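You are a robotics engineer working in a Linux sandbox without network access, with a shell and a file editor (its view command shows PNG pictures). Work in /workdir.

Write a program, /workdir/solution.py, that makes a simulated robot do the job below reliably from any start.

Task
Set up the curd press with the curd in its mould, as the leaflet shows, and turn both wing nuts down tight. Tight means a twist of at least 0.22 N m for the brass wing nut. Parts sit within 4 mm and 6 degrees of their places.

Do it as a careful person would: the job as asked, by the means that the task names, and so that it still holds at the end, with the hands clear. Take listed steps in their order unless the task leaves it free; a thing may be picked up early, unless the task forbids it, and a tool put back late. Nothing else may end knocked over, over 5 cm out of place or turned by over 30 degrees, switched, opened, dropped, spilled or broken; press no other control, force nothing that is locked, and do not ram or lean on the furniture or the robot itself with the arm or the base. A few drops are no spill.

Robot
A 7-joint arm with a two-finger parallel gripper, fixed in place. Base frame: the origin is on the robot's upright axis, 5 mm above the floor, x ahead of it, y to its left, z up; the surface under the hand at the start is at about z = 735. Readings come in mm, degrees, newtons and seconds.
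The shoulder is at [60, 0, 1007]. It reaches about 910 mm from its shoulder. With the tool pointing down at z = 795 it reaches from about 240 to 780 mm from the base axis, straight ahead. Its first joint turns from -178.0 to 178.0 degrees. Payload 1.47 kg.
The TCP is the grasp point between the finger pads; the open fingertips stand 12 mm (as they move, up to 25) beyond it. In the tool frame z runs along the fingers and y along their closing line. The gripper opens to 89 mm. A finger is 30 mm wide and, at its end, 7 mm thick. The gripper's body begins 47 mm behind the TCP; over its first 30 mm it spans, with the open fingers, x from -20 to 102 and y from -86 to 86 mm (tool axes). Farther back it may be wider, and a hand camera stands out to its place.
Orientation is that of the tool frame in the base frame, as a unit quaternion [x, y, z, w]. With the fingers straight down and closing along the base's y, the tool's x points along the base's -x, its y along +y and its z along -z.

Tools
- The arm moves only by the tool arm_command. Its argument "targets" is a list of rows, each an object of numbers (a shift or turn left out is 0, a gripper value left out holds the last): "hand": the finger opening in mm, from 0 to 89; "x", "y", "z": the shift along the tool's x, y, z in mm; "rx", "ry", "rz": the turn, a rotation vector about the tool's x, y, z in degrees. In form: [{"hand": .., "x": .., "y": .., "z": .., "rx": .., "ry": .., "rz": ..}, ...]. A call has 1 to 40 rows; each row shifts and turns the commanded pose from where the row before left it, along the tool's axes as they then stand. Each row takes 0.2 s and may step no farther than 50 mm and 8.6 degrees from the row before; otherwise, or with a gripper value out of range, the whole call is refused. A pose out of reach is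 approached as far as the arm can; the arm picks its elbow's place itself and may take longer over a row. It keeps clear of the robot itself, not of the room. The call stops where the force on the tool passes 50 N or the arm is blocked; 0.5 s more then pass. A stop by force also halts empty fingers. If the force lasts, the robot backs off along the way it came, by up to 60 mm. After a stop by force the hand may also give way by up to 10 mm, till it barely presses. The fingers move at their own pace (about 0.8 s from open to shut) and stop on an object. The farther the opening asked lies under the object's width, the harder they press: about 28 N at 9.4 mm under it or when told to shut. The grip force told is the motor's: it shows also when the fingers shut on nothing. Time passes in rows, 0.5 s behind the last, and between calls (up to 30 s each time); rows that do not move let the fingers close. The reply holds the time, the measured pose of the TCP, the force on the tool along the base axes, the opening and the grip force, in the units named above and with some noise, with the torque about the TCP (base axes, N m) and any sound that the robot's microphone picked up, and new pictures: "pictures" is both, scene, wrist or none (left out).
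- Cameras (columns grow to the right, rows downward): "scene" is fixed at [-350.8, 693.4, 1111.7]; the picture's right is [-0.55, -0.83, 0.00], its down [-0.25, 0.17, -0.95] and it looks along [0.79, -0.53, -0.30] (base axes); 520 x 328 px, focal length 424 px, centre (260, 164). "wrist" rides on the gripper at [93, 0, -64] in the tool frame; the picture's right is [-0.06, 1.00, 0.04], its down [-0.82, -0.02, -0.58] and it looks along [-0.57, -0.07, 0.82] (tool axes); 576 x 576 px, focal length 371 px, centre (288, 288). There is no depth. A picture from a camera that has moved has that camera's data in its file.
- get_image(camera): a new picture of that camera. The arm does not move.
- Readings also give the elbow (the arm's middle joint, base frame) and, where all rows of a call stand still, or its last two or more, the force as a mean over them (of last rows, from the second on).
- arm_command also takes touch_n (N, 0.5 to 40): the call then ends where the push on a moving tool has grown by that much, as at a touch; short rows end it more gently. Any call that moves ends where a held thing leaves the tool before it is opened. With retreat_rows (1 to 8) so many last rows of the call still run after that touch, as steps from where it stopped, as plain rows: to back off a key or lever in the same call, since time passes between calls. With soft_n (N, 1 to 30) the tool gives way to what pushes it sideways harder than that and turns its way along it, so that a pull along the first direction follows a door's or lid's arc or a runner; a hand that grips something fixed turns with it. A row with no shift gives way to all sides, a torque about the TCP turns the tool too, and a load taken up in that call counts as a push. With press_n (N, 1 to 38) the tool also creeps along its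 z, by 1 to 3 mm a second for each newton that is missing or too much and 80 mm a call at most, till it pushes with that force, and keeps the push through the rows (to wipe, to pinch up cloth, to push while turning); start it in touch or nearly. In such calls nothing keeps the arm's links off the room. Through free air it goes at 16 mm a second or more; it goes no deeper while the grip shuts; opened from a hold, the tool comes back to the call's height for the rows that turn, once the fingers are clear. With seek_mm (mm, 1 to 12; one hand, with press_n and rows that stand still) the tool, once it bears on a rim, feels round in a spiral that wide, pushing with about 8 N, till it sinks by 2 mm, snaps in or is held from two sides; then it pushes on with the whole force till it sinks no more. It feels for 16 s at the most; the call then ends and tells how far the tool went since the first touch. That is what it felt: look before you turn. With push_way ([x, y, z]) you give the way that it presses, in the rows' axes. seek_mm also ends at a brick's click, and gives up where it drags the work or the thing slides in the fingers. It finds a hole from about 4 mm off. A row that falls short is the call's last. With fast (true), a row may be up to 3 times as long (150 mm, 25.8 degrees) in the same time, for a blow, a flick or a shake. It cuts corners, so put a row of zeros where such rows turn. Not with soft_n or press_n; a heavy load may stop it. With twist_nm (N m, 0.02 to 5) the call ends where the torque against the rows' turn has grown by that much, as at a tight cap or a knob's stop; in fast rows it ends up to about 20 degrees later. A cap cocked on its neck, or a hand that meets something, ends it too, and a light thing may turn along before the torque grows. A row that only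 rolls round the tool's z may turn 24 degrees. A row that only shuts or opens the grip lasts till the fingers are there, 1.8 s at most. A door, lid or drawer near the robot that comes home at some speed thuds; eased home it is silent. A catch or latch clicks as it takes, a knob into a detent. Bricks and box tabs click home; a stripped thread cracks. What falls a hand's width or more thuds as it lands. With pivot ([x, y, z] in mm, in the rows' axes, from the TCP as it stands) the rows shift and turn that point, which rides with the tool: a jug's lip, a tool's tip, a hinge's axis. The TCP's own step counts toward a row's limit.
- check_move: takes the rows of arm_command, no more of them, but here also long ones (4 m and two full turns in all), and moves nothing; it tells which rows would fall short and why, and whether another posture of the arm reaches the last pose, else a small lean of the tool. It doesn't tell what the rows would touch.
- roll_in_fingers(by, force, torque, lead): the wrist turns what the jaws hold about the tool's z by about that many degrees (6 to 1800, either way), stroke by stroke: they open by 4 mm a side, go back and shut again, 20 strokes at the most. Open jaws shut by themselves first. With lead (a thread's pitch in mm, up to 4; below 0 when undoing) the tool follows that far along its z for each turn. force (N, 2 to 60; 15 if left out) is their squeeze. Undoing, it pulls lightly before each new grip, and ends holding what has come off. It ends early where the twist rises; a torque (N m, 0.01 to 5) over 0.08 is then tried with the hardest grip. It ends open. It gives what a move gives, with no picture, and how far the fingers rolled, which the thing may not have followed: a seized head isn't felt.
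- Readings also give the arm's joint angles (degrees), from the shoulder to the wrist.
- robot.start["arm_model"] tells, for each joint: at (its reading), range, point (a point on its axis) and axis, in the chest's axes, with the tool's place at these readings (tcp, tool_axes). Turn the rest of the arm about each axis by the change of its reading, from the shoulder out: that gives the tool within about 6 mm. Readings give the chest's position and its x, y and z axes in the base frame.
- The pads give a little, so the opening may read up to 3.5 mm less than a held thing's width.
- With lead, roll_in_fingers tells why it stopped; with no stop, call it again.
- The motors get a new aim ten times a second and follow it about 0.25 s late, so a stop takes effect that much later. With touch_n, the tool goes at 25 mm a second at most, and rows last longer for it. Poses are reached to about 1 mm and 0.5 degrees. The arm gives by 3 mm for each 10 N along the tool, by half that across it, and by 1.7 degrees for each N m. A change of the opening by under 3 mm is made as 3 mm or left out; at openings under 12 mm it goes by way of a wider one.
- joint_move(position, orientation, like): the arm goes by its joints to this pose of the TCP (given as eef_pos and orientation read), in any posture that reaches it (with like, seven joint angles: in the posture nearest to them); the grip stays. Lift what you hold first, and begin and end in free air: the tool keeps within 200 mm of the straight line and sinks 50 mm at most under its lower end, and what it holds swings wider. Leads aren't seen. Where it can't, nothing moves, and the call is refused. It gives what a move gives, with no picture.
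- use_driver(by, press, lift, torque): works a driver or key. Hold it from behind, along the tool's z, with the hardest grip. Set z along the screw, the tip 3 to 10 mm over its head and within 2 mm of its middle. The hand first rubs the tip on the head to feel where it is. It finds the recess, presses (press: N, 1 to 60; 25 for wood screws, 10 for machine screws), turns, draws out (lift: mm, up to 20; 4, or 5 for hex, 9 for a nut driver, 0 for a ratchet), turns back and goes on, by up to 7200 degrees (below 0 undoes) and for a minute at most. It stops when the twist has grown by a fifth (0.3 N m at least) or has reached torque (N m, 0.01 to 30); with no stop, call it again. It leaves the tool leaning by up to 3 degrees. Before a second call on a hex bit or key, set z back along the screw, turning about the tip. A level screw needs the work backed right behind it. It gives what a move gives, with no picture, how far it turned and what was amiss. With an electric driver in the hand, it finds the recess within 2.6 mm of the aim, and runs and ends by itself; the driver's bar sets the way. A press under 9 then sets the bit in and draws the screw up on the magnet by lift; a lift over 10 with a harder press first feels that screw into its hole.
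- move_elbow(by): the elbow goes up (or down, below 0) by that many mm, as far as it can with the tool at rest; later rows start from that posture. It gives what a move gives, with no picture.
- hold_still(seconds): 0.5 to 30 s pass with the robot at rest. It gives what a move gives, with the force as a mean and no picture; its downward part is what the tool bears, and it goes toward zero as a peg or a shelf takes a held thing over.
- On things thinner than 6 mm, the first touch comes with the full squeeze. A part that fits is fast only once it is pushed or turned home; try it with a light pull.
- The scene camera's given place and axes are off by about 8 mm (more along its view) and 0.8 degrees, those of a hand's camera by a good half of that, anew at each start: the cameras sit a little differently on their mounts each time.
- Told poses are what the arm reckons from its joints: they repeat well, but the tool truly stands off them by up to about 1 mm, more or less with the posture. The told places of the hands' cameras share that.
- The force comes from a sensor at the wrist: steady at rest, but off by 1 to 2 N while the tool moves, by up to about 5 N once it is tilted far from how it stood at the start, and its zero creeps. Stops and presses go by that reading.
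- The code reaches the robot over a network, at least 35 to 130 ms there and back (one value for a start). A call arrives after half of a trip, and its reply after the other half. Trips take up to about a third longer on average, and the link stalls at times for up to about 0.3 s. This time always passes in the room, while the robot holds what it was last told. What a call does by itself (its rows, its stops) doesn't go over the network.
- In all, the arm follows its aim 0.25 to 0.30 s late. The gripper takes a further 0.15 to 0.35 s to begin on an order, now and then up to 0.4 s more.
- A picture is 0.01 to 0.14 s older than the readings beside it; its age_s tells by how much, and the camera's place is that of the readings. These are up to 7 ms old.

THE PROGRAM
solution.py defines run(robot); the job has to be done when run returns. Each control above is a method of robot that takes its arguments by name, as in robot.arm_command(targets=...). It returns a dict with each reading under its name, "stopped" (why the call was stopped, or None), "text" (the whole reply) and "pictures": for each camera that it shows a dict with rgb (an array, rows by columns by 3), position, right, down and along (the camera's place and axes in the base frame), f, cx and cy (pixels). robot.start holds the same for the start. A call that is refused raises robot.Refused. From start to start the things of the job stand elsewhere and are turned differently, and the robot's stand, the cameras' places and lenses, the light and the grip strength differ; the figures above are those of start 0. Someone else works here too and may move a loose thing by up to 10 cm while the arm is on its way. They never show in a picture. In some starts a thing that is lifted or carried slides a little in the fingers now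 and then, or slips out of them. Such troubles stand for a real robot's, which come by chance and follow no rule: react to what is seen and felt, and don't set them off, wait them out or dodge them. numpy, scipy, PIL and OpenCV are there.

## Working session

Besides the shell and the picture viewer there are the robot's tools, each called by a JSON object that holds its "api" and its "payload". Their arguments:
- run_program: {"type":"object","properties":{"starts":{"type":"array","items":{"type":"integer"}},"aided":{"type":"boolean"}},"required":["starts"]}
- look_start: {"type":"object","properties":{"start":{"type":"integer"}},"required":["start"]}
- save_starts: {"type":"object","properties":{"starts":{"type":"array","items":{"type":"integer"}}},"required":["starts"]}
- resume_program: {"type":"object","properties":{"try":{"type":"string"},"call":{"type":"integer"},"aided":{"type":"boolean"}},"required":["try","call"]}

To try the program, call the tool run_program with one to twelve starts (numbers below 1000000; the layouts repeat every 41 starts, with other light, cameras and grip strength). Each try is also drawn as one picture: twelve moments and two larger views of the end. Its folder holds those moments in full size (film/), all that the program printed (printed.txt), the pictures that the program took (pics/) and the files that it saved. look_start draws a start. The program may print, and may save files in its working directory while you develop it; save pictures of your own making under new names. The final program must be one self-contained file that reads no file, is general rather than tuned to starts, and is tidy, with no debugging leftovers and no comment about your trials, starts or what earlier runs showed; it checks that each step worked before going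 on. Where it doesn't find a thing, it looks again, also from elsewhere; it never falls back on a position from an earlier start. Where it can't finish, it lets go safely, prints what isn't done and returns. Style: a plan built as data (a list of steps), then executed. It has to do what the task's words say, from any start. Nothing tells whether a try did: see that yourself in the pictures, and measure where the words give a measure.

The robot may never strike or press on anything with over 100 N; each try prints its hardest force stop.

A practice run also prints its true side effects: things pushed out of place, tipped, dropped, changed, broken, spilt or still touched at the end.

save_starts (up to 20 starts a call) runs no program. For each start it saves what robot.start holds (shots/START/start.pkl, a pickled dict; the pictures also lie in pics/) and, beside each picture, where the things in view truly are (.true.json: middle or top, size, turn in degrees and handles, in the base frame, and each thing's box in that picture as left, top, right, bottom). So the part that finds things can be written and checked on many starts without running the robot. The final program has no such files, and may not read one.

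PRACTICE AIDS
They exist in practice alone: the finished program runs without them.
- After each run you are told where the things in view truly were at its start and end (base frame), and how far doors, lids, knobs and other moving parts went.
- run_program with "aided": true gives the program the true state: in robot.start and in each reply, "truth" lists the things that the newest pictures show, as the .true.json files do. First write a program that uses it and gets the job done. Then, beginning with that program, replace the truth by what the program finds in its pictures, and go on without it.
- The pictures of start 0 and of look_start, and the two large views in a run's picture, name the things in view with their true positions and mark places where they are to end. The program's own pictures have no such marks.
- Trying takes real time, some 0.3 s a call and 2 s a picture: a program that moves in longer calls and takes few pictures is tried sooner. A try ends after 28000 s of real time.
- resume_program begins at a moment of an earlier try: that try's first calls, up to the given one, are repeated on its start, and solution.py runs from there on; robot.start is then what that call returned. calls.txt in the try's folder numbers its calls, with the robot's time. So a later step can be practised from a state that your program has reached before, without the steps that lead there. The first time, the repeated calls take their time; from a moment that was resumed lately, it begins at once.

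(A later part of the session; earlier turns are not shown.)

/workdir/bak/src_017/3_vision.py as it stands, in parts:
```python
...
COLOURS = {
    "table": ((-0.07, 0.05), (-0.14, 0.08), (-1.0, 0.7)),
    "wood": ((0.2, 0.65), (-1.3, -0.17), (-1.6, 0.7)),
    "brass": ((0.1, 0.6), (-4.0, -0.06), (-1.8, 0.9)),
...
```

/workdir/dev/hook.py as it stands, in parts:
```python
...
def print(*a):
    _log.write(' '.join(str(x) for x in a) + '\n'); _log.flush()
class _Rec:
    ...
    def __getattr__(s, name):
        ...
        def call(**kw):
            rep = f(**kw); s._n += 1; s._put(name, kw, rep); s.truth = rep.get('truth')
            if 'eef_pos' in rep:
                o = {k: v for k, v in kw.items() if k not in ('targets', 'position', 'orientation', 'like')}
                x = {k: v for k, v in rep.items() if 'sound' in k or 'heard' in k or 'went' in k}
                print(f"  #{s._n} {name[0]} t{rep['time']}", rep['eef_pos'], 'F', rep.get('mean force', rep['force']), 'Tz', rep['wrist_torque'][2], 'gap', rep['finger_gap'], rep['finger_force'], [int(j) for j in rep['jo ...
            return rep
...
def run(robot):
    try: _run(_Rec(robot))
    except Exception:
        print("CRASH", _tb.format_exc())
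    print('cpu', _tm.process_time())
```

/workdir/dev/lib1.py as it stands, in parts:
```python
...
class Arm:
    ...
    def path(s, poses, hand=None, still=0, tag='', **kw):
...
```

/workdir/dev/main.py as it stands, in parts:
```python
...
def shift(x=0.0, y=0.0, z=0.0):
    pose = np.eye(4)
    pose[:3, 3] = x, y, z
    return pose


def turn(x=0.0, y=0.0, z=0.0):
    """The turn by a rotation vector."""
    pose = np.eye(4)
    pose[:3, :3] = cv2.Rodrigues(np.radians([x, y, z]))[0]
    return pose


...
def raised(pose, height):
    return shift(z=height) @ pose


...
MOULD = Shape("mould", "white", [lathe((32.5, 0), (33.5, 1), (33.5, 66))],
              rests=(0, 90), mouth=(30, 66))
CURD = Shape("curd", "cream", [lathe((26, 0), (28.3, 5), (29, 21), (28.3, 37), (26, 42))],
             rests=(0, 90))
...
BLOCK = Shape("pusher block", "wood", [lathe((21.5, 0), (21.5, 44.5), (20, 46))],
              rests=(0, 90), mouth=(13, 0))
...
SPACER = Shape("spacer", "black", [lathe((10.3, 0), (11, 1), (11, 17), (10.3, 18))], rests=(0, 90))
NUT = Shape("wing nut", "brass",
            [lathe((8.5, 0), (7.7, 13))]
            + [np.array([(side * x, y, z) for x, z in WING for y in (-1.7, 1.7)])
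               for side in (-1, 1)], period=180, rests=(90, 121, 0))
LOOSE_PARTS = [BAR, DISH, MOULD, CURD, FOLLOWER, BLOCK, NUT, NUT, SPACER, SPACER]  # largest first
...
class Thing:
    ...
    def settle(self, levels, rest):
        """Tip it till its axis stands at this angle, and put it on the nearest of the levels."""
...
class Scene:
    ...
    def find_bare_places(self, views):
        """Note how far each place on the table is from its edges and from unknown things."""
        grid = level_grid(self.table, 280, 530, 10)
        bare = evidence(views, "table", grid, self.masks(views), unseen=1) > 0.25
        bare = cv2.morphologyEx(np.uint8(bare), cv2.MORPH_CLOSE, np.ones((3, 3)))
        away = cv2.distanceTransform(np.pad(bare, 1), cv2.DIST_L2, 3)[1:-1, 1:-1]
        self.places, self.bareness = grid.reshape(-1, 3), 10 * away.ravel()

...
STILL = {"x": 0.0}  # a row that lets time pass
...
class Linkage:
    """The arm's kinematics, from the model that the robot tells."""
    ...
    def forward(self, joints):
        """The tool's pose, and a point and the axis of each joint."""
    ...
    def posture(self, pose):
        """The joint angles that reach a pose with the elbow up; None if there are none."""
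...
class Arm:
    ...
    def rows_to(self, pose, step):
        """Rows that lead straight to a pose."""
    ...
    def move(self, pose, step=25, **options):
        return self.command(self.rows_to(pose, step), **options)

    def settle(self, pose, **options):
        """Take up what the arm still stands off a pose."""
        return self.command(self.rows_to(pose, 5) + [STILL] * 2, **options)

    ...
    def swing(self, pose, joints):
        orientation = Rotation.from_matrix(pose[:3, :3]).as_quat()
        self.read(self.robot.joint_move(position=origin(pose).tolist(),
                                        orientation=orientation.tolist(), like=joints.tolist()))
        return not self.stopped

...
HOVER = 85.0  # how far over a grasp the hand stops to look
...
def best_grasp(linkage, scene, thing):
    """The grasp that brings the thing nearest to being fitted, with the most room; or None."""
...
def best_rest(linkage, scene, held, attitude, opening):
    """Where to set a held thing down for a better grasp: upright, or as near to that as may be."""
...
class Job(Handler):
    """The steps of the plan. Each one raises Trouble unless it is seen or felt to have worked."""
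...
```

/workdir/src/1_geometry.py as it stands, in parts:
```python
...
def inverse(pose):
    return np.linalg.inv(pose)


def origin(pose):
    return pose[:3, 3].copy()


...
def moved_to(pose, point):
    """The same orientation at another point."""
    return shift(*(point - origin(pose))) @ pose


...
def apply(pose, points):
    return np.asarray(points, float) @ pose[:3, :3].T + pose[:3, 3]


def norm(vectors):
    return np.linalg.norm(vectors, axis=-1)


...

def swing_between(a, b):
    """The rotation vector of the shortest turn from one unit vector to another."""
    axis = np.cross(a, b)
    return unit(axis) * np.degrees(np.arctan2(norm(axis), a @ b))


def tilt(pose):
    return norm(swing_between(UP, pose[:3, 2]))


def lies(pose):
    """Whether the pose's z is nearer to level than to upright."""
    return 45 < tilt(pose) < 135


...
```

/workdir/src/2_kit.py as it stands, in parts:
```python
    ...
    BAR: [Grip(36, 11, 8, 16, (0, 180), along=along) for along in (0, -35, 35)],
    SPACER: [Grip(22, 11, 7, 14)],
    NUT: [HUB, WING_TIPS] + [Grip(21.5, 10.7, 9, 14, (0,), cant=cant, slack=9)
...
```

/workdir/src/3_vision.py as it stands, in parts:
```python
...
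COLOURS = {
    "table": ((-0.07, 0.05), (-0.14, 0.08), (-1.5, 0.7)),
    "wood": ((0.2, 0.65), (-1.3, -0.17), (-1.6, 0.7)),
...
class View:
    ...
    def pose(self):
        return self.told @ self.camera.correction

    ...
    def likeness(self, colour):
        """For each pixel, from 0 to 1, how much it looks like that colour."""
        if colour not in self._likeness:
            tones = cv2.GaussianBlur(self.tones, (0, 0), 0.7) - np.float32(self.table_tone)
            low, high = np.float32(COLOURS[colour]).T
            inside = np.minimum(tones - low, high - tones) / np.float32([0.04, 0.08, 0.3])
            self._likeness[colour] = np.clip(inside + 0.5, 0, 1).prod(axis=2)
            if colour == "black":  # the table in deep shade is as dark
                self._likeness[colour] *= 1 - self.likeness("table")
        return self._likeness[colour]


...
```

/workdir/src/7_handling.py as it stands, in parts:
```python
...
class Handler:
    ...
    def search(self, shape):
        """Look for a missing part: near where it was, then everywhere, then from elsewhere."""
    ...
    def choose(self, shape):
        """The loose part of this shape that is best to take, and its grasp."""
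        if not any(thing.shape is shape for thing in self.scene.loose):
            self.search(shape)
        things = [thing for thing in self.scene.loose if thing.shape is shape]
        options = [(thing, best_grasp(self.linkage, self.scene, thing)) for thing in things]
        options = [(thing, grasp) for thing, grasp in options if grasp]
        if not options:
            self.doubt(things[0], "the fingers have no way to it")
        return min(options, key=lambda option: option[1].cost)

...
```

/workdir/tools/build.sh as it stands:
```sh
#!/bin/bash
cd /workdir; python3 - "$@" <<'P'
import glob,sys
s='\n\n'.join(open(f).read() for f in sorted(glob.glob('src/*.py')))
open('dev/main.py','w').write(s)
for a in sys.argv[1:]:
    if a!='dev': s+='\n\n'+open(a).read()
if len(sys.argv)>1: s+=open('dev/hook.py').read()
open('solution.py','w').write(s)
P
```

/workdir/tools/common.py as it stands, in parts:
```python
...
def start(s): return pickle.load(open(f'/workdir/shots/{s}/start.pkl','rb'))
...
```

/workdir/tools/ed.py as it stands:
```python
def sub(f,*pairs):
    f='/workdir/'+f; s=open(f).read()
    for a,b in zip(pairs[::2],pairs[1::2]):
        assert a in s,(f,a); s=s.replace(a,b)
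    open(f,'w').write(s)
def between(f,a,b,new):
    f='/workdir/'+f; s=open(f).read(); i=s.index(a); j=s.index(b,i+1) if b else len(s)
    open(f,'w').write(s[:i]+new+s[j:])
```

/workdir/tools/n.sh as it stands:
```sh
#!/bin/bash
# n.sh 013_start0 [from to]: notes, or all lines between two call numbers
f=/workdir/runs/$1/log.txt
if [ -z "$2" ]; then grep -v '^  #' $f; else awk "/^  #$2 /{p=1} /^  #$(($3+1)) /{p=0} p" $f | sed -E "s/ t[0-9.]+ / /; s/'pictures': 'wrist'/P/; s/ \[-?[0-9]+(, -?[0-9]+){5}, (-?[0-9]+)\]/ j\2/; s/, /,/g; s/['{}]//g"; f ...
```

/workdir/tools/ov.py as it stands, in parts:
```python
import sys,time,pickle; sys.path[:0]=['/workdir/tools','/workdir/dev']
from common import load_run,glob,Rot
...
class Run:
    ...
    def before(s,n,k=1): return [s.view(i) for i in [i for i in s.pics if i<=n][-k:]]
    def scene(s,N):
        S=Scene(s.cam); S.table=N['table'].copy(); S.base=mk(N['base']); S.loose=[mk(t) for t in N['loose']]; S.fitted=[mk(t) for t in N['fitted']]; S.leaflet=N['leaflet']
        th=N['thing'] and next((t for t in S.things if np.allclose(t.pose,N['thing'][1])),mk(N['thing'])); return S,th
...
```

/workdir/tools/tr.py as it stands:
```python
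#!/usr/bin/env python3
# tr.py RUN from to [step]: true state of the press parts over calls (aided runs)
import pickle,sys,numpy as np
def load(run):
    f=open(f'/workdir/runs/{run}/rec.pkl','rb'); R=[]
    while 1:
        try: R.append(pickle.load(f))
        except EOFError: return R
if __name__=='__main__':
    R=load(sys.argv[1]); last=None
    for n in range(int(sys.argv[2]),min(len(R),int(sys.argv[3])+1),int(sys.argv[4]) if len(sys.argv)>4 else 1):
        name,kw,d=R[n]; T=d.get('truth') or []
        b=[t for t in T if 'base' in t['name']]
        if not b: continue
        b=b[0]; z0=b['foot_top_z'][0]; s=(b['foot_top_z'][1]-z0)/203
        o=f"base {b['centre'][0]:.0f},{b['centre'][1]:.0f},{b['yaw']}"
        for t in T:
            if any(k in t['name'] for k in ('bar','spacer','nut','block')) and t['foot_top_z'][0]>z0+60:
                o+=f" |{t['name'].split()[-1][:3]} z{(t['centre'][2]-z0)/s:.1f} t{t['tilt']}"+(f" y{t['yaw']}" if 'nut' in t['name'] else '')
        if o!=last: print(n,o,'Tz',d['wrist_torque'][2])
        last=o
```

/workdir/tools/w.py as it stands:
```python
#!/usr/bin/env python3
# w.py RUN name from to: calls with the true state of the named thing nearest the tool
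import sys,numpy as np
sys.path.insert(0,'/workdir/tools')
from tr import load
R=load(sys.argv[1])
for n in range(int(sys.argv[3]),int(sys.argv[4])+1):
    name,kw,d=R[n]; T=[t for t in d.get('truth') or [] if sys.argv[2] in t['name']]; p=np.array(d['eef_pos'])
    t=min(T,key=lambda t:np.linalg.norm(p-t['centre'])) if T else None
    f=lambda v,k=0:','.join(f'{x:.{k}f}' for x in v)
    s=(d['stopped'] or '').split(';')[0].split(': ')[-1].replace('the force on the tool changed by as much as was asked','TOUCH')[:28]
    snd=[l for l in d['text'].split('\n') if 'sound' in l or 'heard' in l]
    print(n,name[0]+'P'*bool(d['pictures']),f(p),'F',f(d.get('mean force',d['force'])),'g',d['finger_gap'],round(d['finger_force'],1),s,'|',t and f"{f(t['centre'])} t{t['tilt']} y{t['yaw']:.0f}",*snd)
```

{"api": "run_program", "payload": {"starts": [5,24,26,8], "aided": true}}

```text
start 5: the program ran to its end; ended at 848 s after 335 calls; force stops 0; side effects: none; picture: runs/018_start5/film.png
truly, at the start (base frame, mm): curd press base middle [587.0, 167.0, 829.0], turned -90.0 degrees; steel drip dish middle [449.0, 359.0, 745.0], turned -74.0 degrees; white mould middle [441.0, 494.0, 766.0], turned -57.0 degrees; round curd middle [678.0, 480.0, 755.0], turned -178.0 degrees; blue follower disc middle [406.0, 588.0, 753.0], turned -168.0 degrees; wooden pusher block middle [566.0, -137.0, 757.0], turned 107.0 degrees; pressure bar middle [672.0, -202.0, 744.0], turned 37.0 degrees; black spacer middle [659.0, -94.0, 744.0], turned -112.0 degrees; black spacer middle [464.0, 44.0, 744.0], turned -21.0 degrees; brass wing nut middle [707.0, -4.0, 743.0], turned -179.0 degrees; brass wing nut middle [661.0, -307.0, 743.0], turned -78.0 degrees; small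 slate board middle [553.0, 480.0, 738.0], turned -89.0 degrees
truly, at the end (base frame, mm): curd press base middle [587.0, 167.0, 829.0], turned -90.0 degrees; steel drip dish middle [449.0, 359.0, 745.0], turned -74.0 degrees; white mould middle [514.0, 7.0, 766.0], turned 88.0 degrees; round curd middle [643.0, -52.0, 755.0], turned -108.0 degrees; blue follower disc middle [406.0, 588.0, 753.0], turned -168.0 degrees; wooden pusher block middle [568.0, -137.0, 757.0], turned 107.0 degrees; pressure bar middle [672.0, -202.0, 744.0], turned 37.0 degrees; black spacer middle [445.0, 247.0, 744.0], turned 79.0 degrees; black spacer middle [464.0, 44.0, 744.0], turned -21.0 degrees; brass wing nut middle [661.0, -307.0, 743.0], turned -78.0 degrees; small slate board middle [553.0, 480.0, 738.0], turned -89.0 degrees

start 24: the program ran to its end; ended at 579 s after 223 calls; force stops 0; side effects: none; picture: runs/018_start24/film.png
truly, at the start (base frame, mm): curd press base middle [385.0, 274.0, 833.0], turned -150.0 degrees; steel drip dish middle [215.0, 391.0, 743.0], turned -46.0 degrees; white mould middle [149.0, 536.0, 765.0], turned 106.0 degrees; round curd middle [222.0, 652.0, 753.0], turned -171.0 degrees; blue follower disc middle [109.0, 629.0, 751.0], turned -28.0 degrees; wooden pusher block middle [550.0, 101.0, 755.0], turned -23.0 degrees; pressure bar middle [632.0, 47.0, 741.0], turned 31.0 degrees; black spacer middle [512.0, -80.0, 741.0], turned -106.0 degrees; black spacer middle [666.0, 2.0, 741.0], turned 13.0 degrees; brass wing nut middle [452.0, 174.0, 740.0], turned 89.0 degrees; brass wing nut middle [585.0, -87.0, 740.0], turned 51.0 degrees; leaflet middle [600.0, 428.0, 872.0], turned -58.0 degrees
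truly, at the end (base frame, mm): curd press base middle [385.0, 274.0, 833.0], turned -150.0 degrees; steel drip dish middle [215.0, 391.0, 743.0], turned -46.0 degrees; white mould middle [212.0, 519.0, 765.0], turned 106.0 degrees; round curd middle [764.0, -29.0, 753.0], turned -110.0 degrees; blue follower disc middle [109.0, 629.0, 751.0], turned -28.0 degrees; wooden pusher block middle [554.0, 133.0, 755.0], turned -52.0 degrees; pressure bar middle [632.0, 47.0, 741.0], turned 31.0 degrees; black spacer middle [342.0, 459.0, 741.0], turned 23.0 degrees; black spacer middle [445.0, 45.0, 741.0], turned 61.0 degrees; brass wing nut middle [452.0, 174.0, 740.0], turned 89.0 degrees; brass wing nut middle [585.0, -87.0, 740.0], turned 51.0 degrees; leaflet middle [600.0, 428.0, 872.0], turned -58.0 degrees
truly, parts that move: pod machine lid turns from 0 (shut) to 95 (open) degrees: -0 at the start, -0 to -0 on the way, -0 at the end; baking counter top first drawer slides from 0 (shut) to 435 (open) mm: 0 at the start, 0 to 0 on the way, 0 at the end

start 26: the program ran to its end; ended at 1060 s after 399 calls; force stops 0; side effects: none; picture: runs/018_start26/film.png
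truly, at the start (base frame, mm): curd press base middle [436.0, 294.0, 849.0], turned -23.0 degrees; steel drip dish middle [202.0, 371.0, 759.0], turned -20.0 degrees; white mould middle [80.0, 412.0, 781.0], turned -73.0 degrees; round curd middle [267.0, 520.0, 775.0], turned 28.0 degrees; blue follower disc middle [640.0, 78.0, 767.0], turned 150.0 degrees; wooden pusher block middle [97.0, 576.0, 771.0], turned 140.0 degrees; pressure bar middle [807.0, 162.0, 757.0], turned -23.0 degrees; black spacer middle [727.0, 111.0, 757.0], turned -69.0 degrees; black spacer middle [746.0, -22.0, 757.0], turned -27.0 degrees; brass wing nut middle [824.0, 75.0, 757.0], turned 19.0 degrees; brass wing nut middle [554.0, 374.0, 757.0], turned 147.0 degrees
truly, at the end (base frame, mm): curd press base middle [436.0, 294.0, 849.0], turned -23.0 degrees; steel drip dish middle [202.0, 371.0, 759.0], turned -20.0 degrees; white mould middle [81.0, 414.0, 781.0], turned -73.0 degrees; round curd middle [291.0, 474.0, 769.0], turned 162.0 degrees; blue follower disc middle [640.0, 78.0, 767.0], turned 150.0 degrees; wooden pusher block middle [98.0, 546.0, 771.0], turned 138.0 degrees; pressure bar middle [807.0, 162.0, 757.0], turned -23.0 degrees; black spacer middle [27.0, 462.0, 757.0], turned -37.0 degrees; black spacer middle [552.0, 112.0, 757.0], turned -123.0 degrees; brass wing nut middle [824.0, 75.0, 757.0], turned 19.0 degrees; brass wing nut middle [554.0, 374.0, 757.0], turned 147.0 degrees

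start 8: the program ran to its end; ended at 937 s after 339 calls; force stops 0; side effects: none; picture: runs/018_start8/film.png
truly, at the start (base frame, mm): curd press base middle [300.0, 302.0, 836.0], turned -26.0 degrees; steel drip dish middle [94.0, 415.0, 746.0], turned 123.0 degrees; white mould middle [-5.0, 612.0, 768.0], turned -49.0 degrees; round curd middle [196.0, 510.0, 756.0], turned -49.0 degrees; blue follower disc middle [624.0, 99.0, 754.0], turned 4.0 degrees; wooden pusher block middle [-32.0, 438.0, 758.0], turned 43.0 degrees; pressure bar middle [638.0, 250.0, 744.0], turned -119.0 degrees; black spacer middle [565.0, 231.0, 744.0], turned 61.0 degrees; black spacer middle [760.0, 200.0, 744.0], turned 137.0 degrees; brass wing nut middle [473.0, 234.0, 743.0], turned 20.0 degrees; brass wing nut middle [434.0, 178.0, 743.0], turned 59.0 degrees
truly, at the end (base frame, mm): curd press base middle [300.0, 302.0, 836.0], turned -26.0 degrees; steel drip dish middle [94.0, 415.0, 746.0], turned 123.0 degrees; white mould middle [-6.0, 613.0, 768.0], turned -49.0 degrees; round curd middle [201.0, 505.0, 756.0], turned -49.0 degrees; blue follower disc middle [624.0, 99.0, 754.0], turned 4.0 degrees; wooden pusher block middle [-115.0, 497.0, 758.0], turned 28.0 degrees; pressure bar middle [638.0, 250.0, 744.0], turned -119.0 degrees; black spacer middle [6.0, 537.0, 744.0], turned -176.0 degrees; black spacer middle [503.0, 107.0, 744.0], turned 133.0 degrees; brass wing nut middle [473.0, 234.0, 743.0], turned 20.0 degrees; brass wing nut middle [434.0, 178.0, 743.0], turned 59.0 degrees
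truly, parts that move: baking counter top first drawer slides from 0 (shut) to 435 (open) mm: 0 at the start, 0 to 0 on the way, 0 at the end
```

```bash
cd /workdir && for s in 5 24 26 8; do echo "## $s"; tools/n.sh 018_start$s | grep -vE ' ends | round | base |table felt|^cpu' | sed -E 's/ (pusher block|mould|spacer|curd) \[[^]]*\] foot [-0-9.]+//; s/ s [0-9.]+//; s/grasp cost ([0-9]+).*/c\1/; s/N#//; s/tracked/T/; s/truetilt /tt/; s/ERR \[[-0-2 ]*\.[0-9]* [-0-2 ]*\.[0-9]* [-0-2 ]*\.[0-9]*\]//; s/tilt /t/; s/ +/ /g' | tr '\n' ';' | sed 's/==/\n/g'; echo; done
```

```text
## 5

 pusher block 0;38 T ;42 gripped held ;c202;44 over rest held tt1;48 laid t180 ;67 T ;74 doubt ;
 mould 90;82 T ;86 gripped held ;c203;90 over rest held ;93 over rest held ;97 laid t180 ;116 T ;123 gripped held ;c206;125 over rest held ;129 laid t180 ;146 T ;153 gripped held ;c206;155 over rest held ;159 laid t180 ;176 T ;185 doubt ERR [15. -30.3 0.4];TROUBLE the mould wasn't taken: the fingers didn't shut on its width;
 spacer 90;191 T ;195 gripped held ;c202;197 over rest held ;202 over rest held tt1;206 laid t180 ;213 T ;216 doubt ;
 curd 90;224 T ERR [0.2 1. 6.];230 gripped held ERR [1. 0.2 5.9];c214;234 over rest held ERR [0.5 -0.1 6.5];238 laid t180 ;246 T ;257 gripped held ;c204;259 over rest held ;263 laid t180 ;271 T ;280 gripped held ;c204;282 over rest held ;286 laid t180 ;294 T ;302 gripped held ;c204;304 over rest held ;308 laid t180 ;316 T ;325 gripped held ;c203;327 over rest held ;331 laid t180 ;
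## 24

 pusher block 0;40 T ;44 gripped held ;c205;46 over rest held ;50 laid t180 ;69 T ;76 doubt ;
 mould 90;83 doubt ERR [-63.1 17.1 -0.3];TROUBLE the mould wasn't taken: it isn't where it was;
 spacer 90;91 T ;95 gripped held ;c203;97 over rest held tt1;102 over rest held ERR [0.4 0.3 -3.] tt2;106 laid t180 ;113 T ;117 gripped held ;c213;119 over rest held ;123 laid t180 ;129 T ;134 gripped held ;c202;136 over rest held tt1;140 laid t180 ;146 T ;151 gripped held ;c202;153 over rest held ;157 laid t180 ;163 T ;168 gripped held ;c202;170 over rest held ;174 laid t180 ;
 curd 90;182 T ;188 gripped held ;c202;190 over rest held ;196 over rest held tt1;200 laid t180 ;208 T ;217 gripped held ;TROUBLE the curd slipped out of the fingers;
## 26

 pusher block 90;38 T ;42 gripped held ;c202;44 over rest held ;48 laid t180 ;66 T ;72 gripped held ;c202;74 over rest held ;78 laid t180 ;96 T ;102 gripped held ;c202;104 over rest held ;108 laid t180 ;126 T ;132 gripped held ;c202;134 over rest held ;138 laid t180 ;156 T ;162 gripped held ;c202;164 over rest held tt1;168 laid t180 ;
 mould 0;184 T ;190 doubt ;TROUBLE the mould wasn't taken: the fingers didn't shut on its width;
 spacer 90;197 T ;201 gripped held ;c205;206 over rest held ;210 laid t180 ;218 T ;222 gripped held ;c206;224 over rest held ;228 laid t180 ;237 T ;244 gripped held ;c203;246 over rest held ;250 laid t180 ;256 T ;263 gripped held ;c202;265 over rest held ;269 laid t180 ;275 T ;282 gripped held ;c203;284 over rest held ;288 laid t180 ;
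 curd 90;293 T ;300 gripped held ;c202;302 over rest held ;306 laid t180 ;312 T ;321 gripped held ;c205;323 over rest held ;327 laid t180 ;333 T ERR [-0.8 0.1 5.7];344 gripped held ERR [-0.7 0. 5.5];c203;346 over rest held ERR [-0.8 0.3 5.6];350 laid t180 ;358 T ;367 gripped held ;c203;369 over rest held tt1;373 laid t180 ;379 T ;388 gripped held ;c203;390 over rest held ;394 laid t180 ;
## 8

 pusher block 90;42 T ;46 gripped held ;c204;48 over rest held ;52 laid t180 ;71 T ;78 gripped held ;c202;80 over rest held ;84 laid t180 ;103 T ;110 gripped held ;c202;112 over rest held ;116 laid t180 ;135 T ;142 gripped held ;c202;144 over rest held ;148 laid t180 ;167 T ;174 gripped held ;c202;176 over rest held tt1;180 laid t180 ;
 mould 0;196 T ;202 doubt ;TROUBLE the mould wasn't taken: the fingers didn't shut on its width;
 spacer 90;211 T ;217 gripped held ;c208;219 over rest held ;223 laid t180 ;228 T ;232 gripped held ;c212;237 over rest held ;241 laid t180 ;250 T ;257 gripped held ;c202;259 over rest held ;263 laid t180 ;269 T ;276 gripped held ;c202;278 over rest held tt1;282 laid t180 ;288 T ;295 gripped held ;c202;297 over rest held tt1;301 laid t180 ;
 curd 90;308 T ;314 gripped held ;c202;316 over rest held ;320 laid t180 ;328 T ;334 doubt ;
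```

```bash
cd /workdir && python3 tools/w.py 018_start24 spacer 97 100; python3 tools/w.py 018_start24 'round curd' 190 192;  python3 tools/w.py 018_start5 'mould' 90 91; python3 tools/w.py 018_start5 'spacer' 197 198; python3 tools/w.py 018_start24 'round curd' 210 219; python3 tools/w.py 018_start5 'round curd' 249 258;  python3 tools/w.py 018_start26 'mould' 186 189; grep -c swing_between src/*.py
```

```text
97 j 555,130,844 F 0,-0,0 g 21.6 27.4  | 554,131,827 t1 y-111
98 a 556,131,804 F -0,-0,1 g 21.6 27.9 TOUCH | 555,132,787 t1 y-111
99 a 555,132,864 F 0,-0,0 g 21.6 28.0  | 555,133,847 t1 y-111
100 j 555,133,1021 F 0,-0,-0 g 21.6 28.5  | 555,133,1005 t1 y-111
190 j 188,525,842 F 0,-0,-1 g 52.4 2.3  | 188,523,837 t0 y180
191 a 189,525,823 F 0,-0,-1 g 52.4 1.8 TOUCH | 188,523,821 t0 y179
192 a 189,525,862 F 0,-0,-1 g 52.4 2.4  | 188,522,861 t0 y179
90 j 566,-137,843 F -0,0,-0 g 63.6 26.8  | 567,-137,850 t0 y-151
91 a 566,-137,801 F -0,-0,0 g 63.6 26.8 TOUCH | 567,-137,809 t0 y-151
197 j 525,-23,849 F 0,-0,-0 g 20.4 27.1  | 526,-23,829 t0 y-111
198 a 526,-24,824 F 0,-0,-0 g 20.4 26.6 TOUCH | 527,-23,805 t1 y-110
210 j 776,-20,998 F 1,-0,0 g 78.0 0.1  | 763,-29,753 t0 y-111
211 j 704,-25,1022 F 0,-1,-0 g 78.0 0.1  | 763,-29,753 t0 y-111
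212 j 764,-28,843 F 1,-0,-0 g 78.0 0.2  | 763,-29,753 t0 y-111
213 a 764,-28,756 F 0,-0,0 g 78.0 0.0  | 763,-29,753 t0 y-111
214 aP 763,-28,756 F 0,-1,0 g 78.0 0.1  | 763,-29,753 t0 y-111
215 a 763,-28,756 F 0,-0,0 g 60.1 0.1  | 763,-29,753 t0 y-111
216 a 763,-28,757 F 0,-0,0 g 55.6 0.4  | 763,-29,753 t0 y-111
217 a 763,-28,757 F 0,-0,1 g 51.7 3.3  | 763,-29,753 t0 y-110
218 a 762,-29,841 F 0,-0,-0 g 50.4 0.0 the held thing left the tool | 764,-29,753 t0 y-110
219 a 760,-28,956 F 0,-0,-0 g 50.4 0.0  | 764,-29,753 t0 y-110
249 j 644,-54,1025 F 1,1,-0 g 73.9 0.0  | 643,-53,755 t0 y-165
250 j 643,-54,846 F 1,0,-0 g 73.6 0.0  | 643,-53,755 t0 y-165
251 a 643,-54,761 F 1,0,-0 g 73.6 0.0  | 643,-53,755 t0 y-165
252 aP 643,-54,761 F 1,0,-1 g 73.6 0.2  | 643,-53,755 t0 y-165
253 a 643,-54,761 F 1,0,-1 g 55.7 0.0  | 643,-53,755 t0 y-165
254 a 643,-54,761 F 1,1,-0 g 51.2 0.7  | 643,-54,755 t0 y-165
255 a 643,-54,760 F 1,0,0 g 48.4 2.8 the held thing left the tool | 643,-54,755 t0 y-164
256 a 643,-54,760 F 1,0,-0 g 47.9 1.9  | 643,-54,755 t0 y-164
257 a 643,-54,760 F 1,1,0 g 45.1 4.6  | 643,-54,755 t0 y-164
258 a 643,-54,845 F 1,1,-2 g 44.8 4.0  | 643,-54,840 t0 y-164
186 a 78,413,770 F -0,0,0 g 88.8 0.1  | 80,412,781 t0 y-73
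187 aP 79,413,771 F -0,-0,-0 g 88.8 0.1  | 80,412,781 t0 y-73
188 a 79,414,774 F -1,-1,5 g 71.3 26.8  | 81,414,781 t0 y-73
189 a 79,414,774 F -0,-0,0 g 86.7 0.0  | 81,414,781 t0 y-73
src/1_geometry.py:2
src/2_kit.py:0
src/3_vision.py:0
src/4_scene.py:0
src/5_arm.py:0
src/6_planning.py:0
src/7_handling.py:0
src/8_job.py:0
```

```bash
cd /workdir && cat > /tmp/e.py <<'E'
import sys; sys.path.insert(0,'/workdir/tools')
from ed import *
between('src/1_geometry.py','def swing_between','def lies','''def tilt(pose):
    """The angle between the pose's z and the upright."""
    return np.degrees(np.arctan2(norm(pose[:2, 2]), pose[2, 2]))


''')
sub('src/3_vision.py','(-0.14, 0.08), (-1.5, 0.7)),','''(-0.14, 0.08), (-1.0, 0.7)),
    "shade": ((-0.12, 0.02), (-0.45, 0.08), (-1.3, 0.0)),''','''  # the table in deep shade is as dark''','','self.likeness("table")','self.likeness("shade")')
sub('src/7_handling.py','''        if not any(thing.shape is shape for thing in self.scene.loose):
            self.search(shape)''','''        if sum(thing.shape is shape for thing in self.scene.things) < LOOSE_PARTS.count(shape):
            self.search(shape)''')
E
python3 /tmp/e.py; tools/build.sh dev/e7.py; cat > /tmp/b.py <<'E'
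import sys; sys.path.insert(0,'/workdir/tools')
from ov import *
R=Run('018_start26'); N=[N for N in R.notes if N['text'].startswith('table felt')][0]; L=Linkage(R.calls[0][2])
for shape,rest in ((BLOCK,180),(MOULD,180),(SPACER,90),(CURD,90),(NUT,90),(NUT,121),(BLOCK,0)):
    S,_=R.scene(N); S.find_bare_places(R.before(N['n'],13)); t=[t for t in S.loose if t.shape is shape][0]; t.settle([S.level],rest); o=[]
    for k in range(6):
        g=best_grasp(L,S,t)
        if not g: o.append('none'); break
        o.append(f"t{tilt(t.pose):.0f} c{g.cost:.0f} lean{180-tilt(g.pose):.0f} {apply(inverse(t.pose),origin(g.pose))}")
        if g.square: break
        held=Thing(shape,inverse(g.pose)@t.pose,t.scale); S.loose.remove(t); t.settle([0],90*round(tilt(t.pose)/90))
        t=best_rest(L,S,held,moved_to(t.pose,0),g.opening); S.loose.append(t)
    print(shape.name,' -> '.join(o))
E
python3 /tmp/b.py
```

```text
pusher block t180 c245 lean60 [-10.5  -2.8  19.2] -> t90 c145 lean60 [-6.1 -1.6 44.9] -> t0 c0 lean0 [-0.   0.  49.6]
mould t180 c244 lean60 [-4.  -7.  41.4] -> t90 c141 lean60 [-2.3 -4.  62. ] -> t0 c0 lean0 [-0.   0.  66.3]
spacer t90 c202 lean0 [16.  0. 11.] -> t90 c205 lean0 [16. -0. 11.] -> t90 c205 lean0 [16. -0. 11.] -> t90 c205 lean0 [16. -0. 11.] -> t90 c205 lean0 [16. -0. 11.] -> t90 c205 lean0 [16. -0. 11.]
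curd t90 c199 lean60 [ 5.1  0.  35.9] -> t0 c0 lean0 [-0.   0.  40.2]
wing nut t90 c209 lean0 [-0.  17.  18.5] -> t90 c143 lean60 [-0.  18.3 28.9] -> t0 c3 lean0 [ 0.  0. 29.]
wing nut t121 c410 lean1 [-0.  19.   7.3] -> t90 c149 lean60 [ 0.  18.3 28.9] -> t0 c3 lean0 [ 0.  0. 29.]
pusher block t0 c0 lean0 [-0.  -0.  49.6]
```

```bash
cd /workdir && sed -i 's/SPACER: \[Grip(22, 11, 7, 14)\]/SPACER: [Grip(22, 11, 7, 14), Grip(22, 16.5, 6, 14)]/' src/2_kit.py && tools/build.sh dev/e7.py && python3 /tmp/b.py | grep spacer
```

```text
spacer t90 c202 lean0 [16.   0.  16.5] -> t90 c143 lean60 [16.5 -0.  30.3] -> t0 c3 lean0 [ 0.  0. 29.]
```

{"api": "run_program", "payload": {"starts": [5,26,8], "aided": true}}

```text
start 5: the program ran to its end; ended at 329 s after 166 calls; force stops 0; side effects: press spacer0 is still touched; picture: runs/019_start5/film.png
truly, at the start (base frame, mm): curd press base middle [587.0, 167.0, 829.0], turned -90.0 degrees; steel drip dish middle [449.0, 359.0, 745.0], turned -74.0 degrees; white mould middle [441.0, 494.0, 766.0], turned -57.0 degrees; round curd middle [678.0, 480.0, 755.0], turned -178.0 degrees; blue follower disc middle [406.0, 588.0, 753.0], turned -168.0 degrees; wooden pusher block middle [566.0, -137.0, 757.0], turned 107.0 degrees; pressure bar middle [672.0, -202.0, 744.0], turned 37.0 degrees; black spacer middle [659.0, -94.0, 744.0], turned -112.0 degrees; black spacer middle [464.0, 44.0, 744.0], turned -21.0 degrees; brass wing nut middle [707.0, -4.0, 743.0], turned -179.0 degrees; brass wing nut middle [661.0, -307.0, 743.0], turned -78.0 degrees; small slate board middle [553.0, 480.0, 738.0], turned -89.0 degrees
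truly, at the end (base frame, mm): curd press base middle [587.0, 167.0, 829.0], turned -90.0 degrees; steel drip dish middle [449.0, 359.0, 745.0], turned -74.0 degrees; white mould middle [410.0, 483.0, 766.0], turned 54.0 degrees; round curd middle [678.0, 480.0, 755.0], turned -178.0 degrees; blue follower disc middle [406.0, 588.0, 753.0], turned -168.0 degrees; wooden pusher block middle [561.0, -48.0, 757.0], turned 5.0 degrees; pressure bar middle [672.0, -202.0, 744.0], turned 37.0 degrees; black spacer middle [552.0, -224.0, 817.0], turned -159.0 degrees; black spacer middle [464.0, 44.0, 744.0], turned -21.0 degrees; brass wing nut middle [661.0, -307.0, 743.0], turned -78.0 degrees

start 26: the program ran to its end; ended at 81 s after 37 calls; force stops 0; side effects: none; picture: runs/019_start26/film.png
truly, at the start (base frame, mm): curd press base middle [413.0, 312.0, 843.0], turned -19.0 degrees; steel drip dish middle [215.0, 415.0, 758.0], turned -24.0 degrees; white mould middle [67.0, 425.0, 779.0], turned -7.0 degrees; round curd middle [264.0, 540.0, 774.0], turned 69.0 degrees; blue follower disc middle [600.0, 110.0, 766.0], turned 156.0 degrees; wooden pusher block middle [0.0, 457.0, 770.0], turned -174.0 degrees; pressure bar middle [724.0, 228.0, 756.0], turned 30.0 degrees; black spacer middle [705.0, 55.0, 757.0], turned -42.0 degrees; black spacer middle [831.0, 31.0, 757.0], turned -48.0 degrees; brass wing nut middle [873.0, 141.0, 756.0], turned 34.0 degrees; brass wing nut middle [604.0, 266.0, 756.0], turned -144.0 degrees
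truly, at the end (base frame, mm): curd press base middle [413.0, 312.0, 843.0], turned -19.0 degrees; steel drip dish middle [215.0, 415.0, 758.0], turned -24.0 degrees; white mould middle [67.0, 425.0, 779.0], turned -7.0 degrees; round curd middle [264.0, 540.0, 774.0], turned 69.0 degrees; blue follower disc middle [600.0, 110.0, 766.0], turned 156.0 degrees; wooden pusher block middle [0.0, 457.0, 770.0], turned -174.0 degrees; pressure bar middle [724.0, 228.0, 756.0], turned 30.0 degrees; black spacer middle [705.0, 55.0, 757.0], turned -42.0 degrees; black spacer middle [831.0, 31.0, 757.0], turned -48.0 degrees; brass wing nut middle [873.0, 141.0, 756.0], turned 34.0 degrees; brass wing nut middle [604.0, 266.0, 756.0], turned -144.0 degrees; small slate board middle [234.0, 579.0, 751.0], turned -29.0 degrees

start 8: the program ran to its end; ended at 92 s after 43 calls; force stops 0; side effects: none; picture: runs/019_start8/film.png
truly, at the start (base frame, mm): curd press base middle [300.0, 302.0, 836.0], turned -26.0 degrees; steel drip dish middle [94.0, 415.0, 746.0], turned 123.0 degrees; white mould middle [-5.0, 612.0, 768.0], turned -49.0 degrees; round curd middle [196.0, 510.0, 756.0], turned -49.0 degrees; blue follower disc middle [624.0, 99.0, 754.0], turned 4.0 degrees; wooden pusher block middle [-32.0, 438.0, 758.0], turned 43.0 degrees; pressure bar middle [638.0, 250.0, 744.0], turned -119.0 degrees; black spacer middle [565.0, 231.0, 744.0], turned 61.0 degrees; black spacer middle [760.0, 200.0, 744.0], turned 137.0 degrees; brass wing nut middle [473.0, 234.0, 743.0], turned 20.0 degrees; brass wing nut middle [434.0, 178.0, 743.0], turned 59.0 degrees
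truly, at the end (base frame, mm): curd press base middle [300.0, 302.0, 836.0], turned -26.0 degrees; steel drip dish middle [94.0, 415.0, 746.0], turned 123.0 degrees; white mould middle [-5.0, 612.0, 768.0], turned -49.0 degrees; round curd middle [196.0, 510.0, 756.0], turned -49.0 degrees; blue follower disc middle [624.0, 99.0, 754.0], turned 4.0 degrees; wooden pusher block middle [-32.0, 438.0, 758.0], turned 43.0 degrees; pressure bar middle [638.0, 250.0, 744.0], turned -119.0 degrees; black spacer middle [565.0, 231.0, 744.0], turned 61.0 degrees; black spacer middle [760.0, 200.0, 744.0], turned 137.0 degrees; brass wing nut middle [473.0, 234.0, 743.0], turned 20.0 degrees; brass wing nut middle [434.0, 178.0, 743.0], turned 59.0 degrees; small slate board middle [133.0, 607.0, 737.0], turned -6.0 degrees
```

```bash
cd /workdir && cat > tools/c.sh <<'E'
#!/bin/bash
# c.sh RUNNO: very compact notes
for d in /workdir/runs/$1_*; do echo "## $(basename $d)"; /workdir/tools/n.sh $(basename $d) | grep -vE ' ends 0| round | base |table felt|^cpu| gate |over seat' | sed -E 's/ (pusher block|mould|spacer|curd|follower|wing nut|drip dish|pressure bar) \[[^]]*\] foot [-0-9.]+//; s/ s [0-9.]+//; s/grasp cost ([0-9]+).*/c\1/; s/N#//; s/tracked/T/; s/gripped held/G/; s/over rest held/R/; s/truetilt /tt/; s/ERR \[[-0-2 ]*\.[0-9]* [-0-2 ]*\.[0-9]* [-0-2 ]*\.[0-9]*\]//; s/tilt /t/; s/np.float[0-9]*//g; s/ +/ /g; s/ $//' | tr '\n' ';' | sed 's/==/\n/g'; echo; done
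E
chmod +x tools/c.sh; tools/c.sh 019
```

```text
## 019_start26

## 019_start5

 pusher block 0;41 T t180;45 G;c235;51 R ERR [0.3 0.6 7.4] tt90;55 laid t90 ERR [1.1 0.5 7.7] tt90;83 T t90 ERR [-0. -0.1 7.7] tt90;90 G ERR [-0.1 -0.6 8.6] tt90;c137;95 R tt180;99 laid tt180;
 mould 90;123 T t180;131 G;c261;136 R ERR [-0.6 0.4 5.9] tt89;140 laid t90 ERR [1.7 1.2 8.7] tt90;
## 019_start8
```

```bash
cd /workdir && python3 - <<'E'
import sys; sys.path.insert(0,'/workdir/tools')
from ed import *
sub('dev/hook.py','''            rep = f(**kw); s._n''','''            try: rep = f(**kw)
            except s.Refused as e:
                print(f'REFUSED {name}', np.array(kw.get('position', 0)), np.array(kw.get('like', 0)).round(), e); raise
            s._n''','_tb.format_exc())',"' | '.join(l.strip() for l in _tb.format_exc().split('\\n') if l.strip() and l.strip()[0] not in '~^' and not l.strip().startswith('File'))[-400:])")
E
cat > /tmp/b.py <<'E'
import sys; sys.path.insert(0,'/workdir/tools')
from ov import *
for r in ('019_start26','019_start8'):
    R=Run(r); N=[N for N in R.notes if N['text'].startswith('table felt')][0]; L=Linkage(R.calls[0][2]); S,_=R.scene(N)
    t=[t for t in S.loose if t.shape is BLOCK][0]; m=apply(inverse(t.pose),t.middle); t.pose=t.pose@shift(*m)@turn(x=180)@shift(*-m)
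    g=best_grasp(L,S,t); print(r,g.cost,L.posture(raised(g.pose,HOVER)),L.posture(g.pose),origin(g.pose),L.forward(L.posture(raised(g.pose,HOVER)))[1][[3,5]].ravel())
    for c in R.calls[-3:]: print('  ',c[0],c[2]['eef_pos'],c[2]['joint angles'])
R=Run('019_start5')
for c in R.calls[-4:]: print('  ',c[0],c[2]['eef_pos'],c[2]['joint angles'])
print(R.calls[0][2]['arm_model']['range'])
from tr import load
J=np.array([c[2]['joint angles'] for d in glob.glob('/workdir/runs/01[6789]*') for c in load(d.split('/')[-1]) if c[0]=='joint_move'])
print(np.percentile(J,[0,1,99,100],axis=0))
E
python3 /tmp/b.py
```

```text
019_start26 243.109207545318 [111.   54.5   0.   63.6 -24.  117.4 155.5] [110.7  62.9   0.   62.5 -23.  110.4 158.5] [ -8.2 464.8 773.4] [ -36.7  251.1 1134.3 -158.2  567.2 1041.6]
   joint_move [-13.8, 469.4, 912.5] [99.0, 4.4, -0.1, 121.2, 0.0, 54.3, 121.6]
   arm_command [-13.7, 469.6, 912.4] [99.0, 4.4, -0.1, 121.1, 0.0, 54.4, 121.5]
   joint_move [-15.5, 474.4, 872.5] [105.2, 29.5, -0.3, 92.2, -11.7, 85.9, 138.4]
019_start8 242.3977458399317 [114.1  54.1   0.   66.  -20.7 116.5 159.3] [113.8  62.9   0.   64.4 -19.9 109.7 161.8] [-40.3 445.7 761.6] [ -49.5  245.  1136.2 -186.2  551.  1031.5]
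   arm_command [-34.5, 448.9, 900.3] [92.6, 2.5, 9.4, 125.6, -0.6, 51.8, 120.4]
   joint_move [-34.4, 449.0, 935.1] [92.1, -0.2, 9.8, 122.7, 0.0, 57.3, 120.0]
   joint_move [-37.6, 454.9, 921.1] [102.5, 24.1, 6.0, 92.2, -11.7, 91.7, 138.1]
   arm_command [650.6, -104.1, 762.8] [-27.4, 42.8, 1.5, 104.9, 83.3, 56.9, -142.3]
   arm_command [650.3, -104.5, 848.0] [-27.0, 31.6, 0.5, 108.4, 78.4, 59.0, -133.4]
   joint_move [650.4, -104.5, 935.9] [-26.7, 21.9, -0.3, 108.6, 73.3, 62.0, -123.1]
   joint_move [552.4, -222.4, 839.7] [-21.2, 13.7, -0.9, 132.4, 37.6, 10.0, -62.5]
[[-175.0, 175.0], [-116.0, 118.0], [-175.0, 175.0], [-3.0, 181.0], [-175.0, 175.0], [-95.0, 178.0], [-175.0, 175.0]]
[[ -58.6  -47.1  -37.4   33.2  -46.4  -68.6 -164.9]
 [ -47.7  -33.5   -8.8   42.6  -31.   -59.9 -150.1]
 [ 107.1   58.3   11.3  164.3   29.5  111.8  150.2]
 [ 113.9   67.8   31.   170.1   99.5  144.6  164.3]]
```

```bash
cd /workdir
cat > dev/e8.py <<'E'
def run(robot):
    robot.start=robot.arm_command(targets=[STILL],pictures='wrist')|{'arm_model':robot.start.get('arm_model')}
    print(robot.start['arm_model'] is None)
    job=Job(robot); L=job.linkage; arm=job.arm
    a=arm.joints.copy(); b=np.array([111.,54.5,0.,63.6,-24.,117.4,155.5]); goal=L.forward(b)[0]
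    print(robot._r.check_move(targets=arm.rows_to(goal,25))['text'][:400])
    for f in (1,1,1.1,.9,.75,.5,1,1):
        j=a+(b-a)*f
        try: arm.swing(L.forward(j)[0],j); print('ok',f,arm.joints)
        except robot.Refused as e: pass
    arm.move(goal); print(arm.joints,arm.stopped,origin(arm.tool))
E
tools/build.sh dev/e8.py
```

```text
(no output)
```

{"api": "resume_program", "payload": {"try": "019_start26", "call": 37}}

```text
refused: call: 1 to 36 in that try
```

```bash
cd /workdir && grep -v '^  #' runs/020*/log.txt | cut -c1-420
```

```text
grep: runs/020*/log.txt: No such file or directory
```

{"api": "resume_program", "payload": {"try": "019_start26", "call": 36}}

```text
start 26: the program ran to its end; ended at 85 s after 11 calls; force stops 0; side effects: none; picture: runs/020_start26/film.png
truly, at the start (base frame, mm): curd press base middle [413.0, 312.0, 843.0], turned -19.0 degrees; steel drip dish middle [215.0, 415.0, 758.0], turned -24.0 degrees; white mould middle [67.0, 425.0, 779.0], turned -7.0 degrees; round curd middle [264.0, 540.0, 774.0], turned 69.0 degrees; blue follower disc middle [600.0, 110.0, 766.0], turned 156.0 degrees; wooden pusher block middle [0.0, 457.0, 770.0], turned -174.0 degrees; pressure bar middle [724.0, 228.0, 756.0], turned 30.0 degrees; black spacer middle [705.0, 55.0, 757.0], turned -42.0 degrees; black spacer middle [831.0, 31.0, 757.0], turned -48.0 degrees; brass wing nut middle [873.0, 141.0, 756.0], turned 34.0 degrees; brass wing nut middle [604.0, 266.0, 756.0], turned -144.0 degrees
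truly, at the end (base frame, mm): curd press base middle [413.0, 312.0, 843.0], turned -19.0 degrees; steel drip dish middle [215.0, 415.0, 758.0], turned -24.0 degrees; white mould middle [67.0, 425.0, 779.0], turned -7.0 degrees; round curd middle [264.0, 540.0, 774.0], turned 69.0 degrees; blue follower disc middle [600.0, 110.0, 766.0], turned 156.0 degrees; wooden pusher block middle [0.0, 457.0, 770.0], turned -174.0 degrees; pressure bar middle [724.0, 228.0, 756.0], turned 30.0 degrees; black spacer middle [705.0, 55.0, 757.0], turned -42.0 degrees; black spacer middle [831.0, 31.0, 757.0], turned -48.0 degrees; brass wing nut middle [873.0, 141.0, 756.0], turned 34.0 degrees; brass wing nut middle [604.0, 266.0, 756.0], turned -144.0 degrees; small slate board middle [234.0, 579.0, 751.0], turned -29.0 degrees
```

```bash
cd /workdir && grep -v '^  #' runs/020*/log.txt | cut -c1-420
```

```text
False
every row is in reach
REFUSED joint_move [ -7.7 464.3 858.4] [111.  54.   0.  64. -24. 117. 156.] it found no way there; nothing moved
REFUSED joint_move [ -7.7 464.3 858.4] [111.  54.   0.  64. -24. 117. 156.] it found no way there; nothing moved
REFUSED joint_move [ -8.1 462.2 858.6] [112.  57.   0.  61. -25. 121. 157.] it found no way there; nothing moved
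REFUSED joint_move [ -7.7 466.2 858.5] [110.  52.  -0.  66. -23. 114. 154.] it found no way there; nothing moved
REFUSED joint_move [ -8.1 468.4 859.1] [110.  48.  -0.  71. -21. 110. 151.] it found no way there; nothing moved
ok 0.5 [107.9  42.1   0.1  77.7 -17.9 101.8 147.2]
REFUSED joint_move [ -7.7 464.3 858.4] [111.  54.   0.  64. -24. 117. 156.] it found no way there; nothing moved
REFUSED joint_move [ -7.7 464.3 858.4] [111.  54.   0.  64. -24. 117. 156.] it found no way there; nothing moved
[105.6  54.8   9.4  63.3 -29.  119.3 159. ] None [ -8.1 463.8 858.4]
cpu 0.518962999
```

```bash
cd /workdir && ls runs/020_start26/film | tail -4; python3 - <<'E'
import cv2,numpy as np,glob
ims=[]
for r in ('020_start26','019_start5'):
    im=cv2.imread(f'/workdir/runs/{r}/film.png'); print(im.shape); h=im.shape[0]; ims.append(im[int(h*.58):])
cv2.imwrite('/workdir/pics/a.png',cv2.resize(np.vstack(ims),None,fx=.75,fy=.75,interpolation=cv2.INTER_AREA))
E
```

```text
08_66s.png
09_78s.png
10_85s.png
11_85s.png
(1000, 1280, 3)
(1000, 1280, 3)
```

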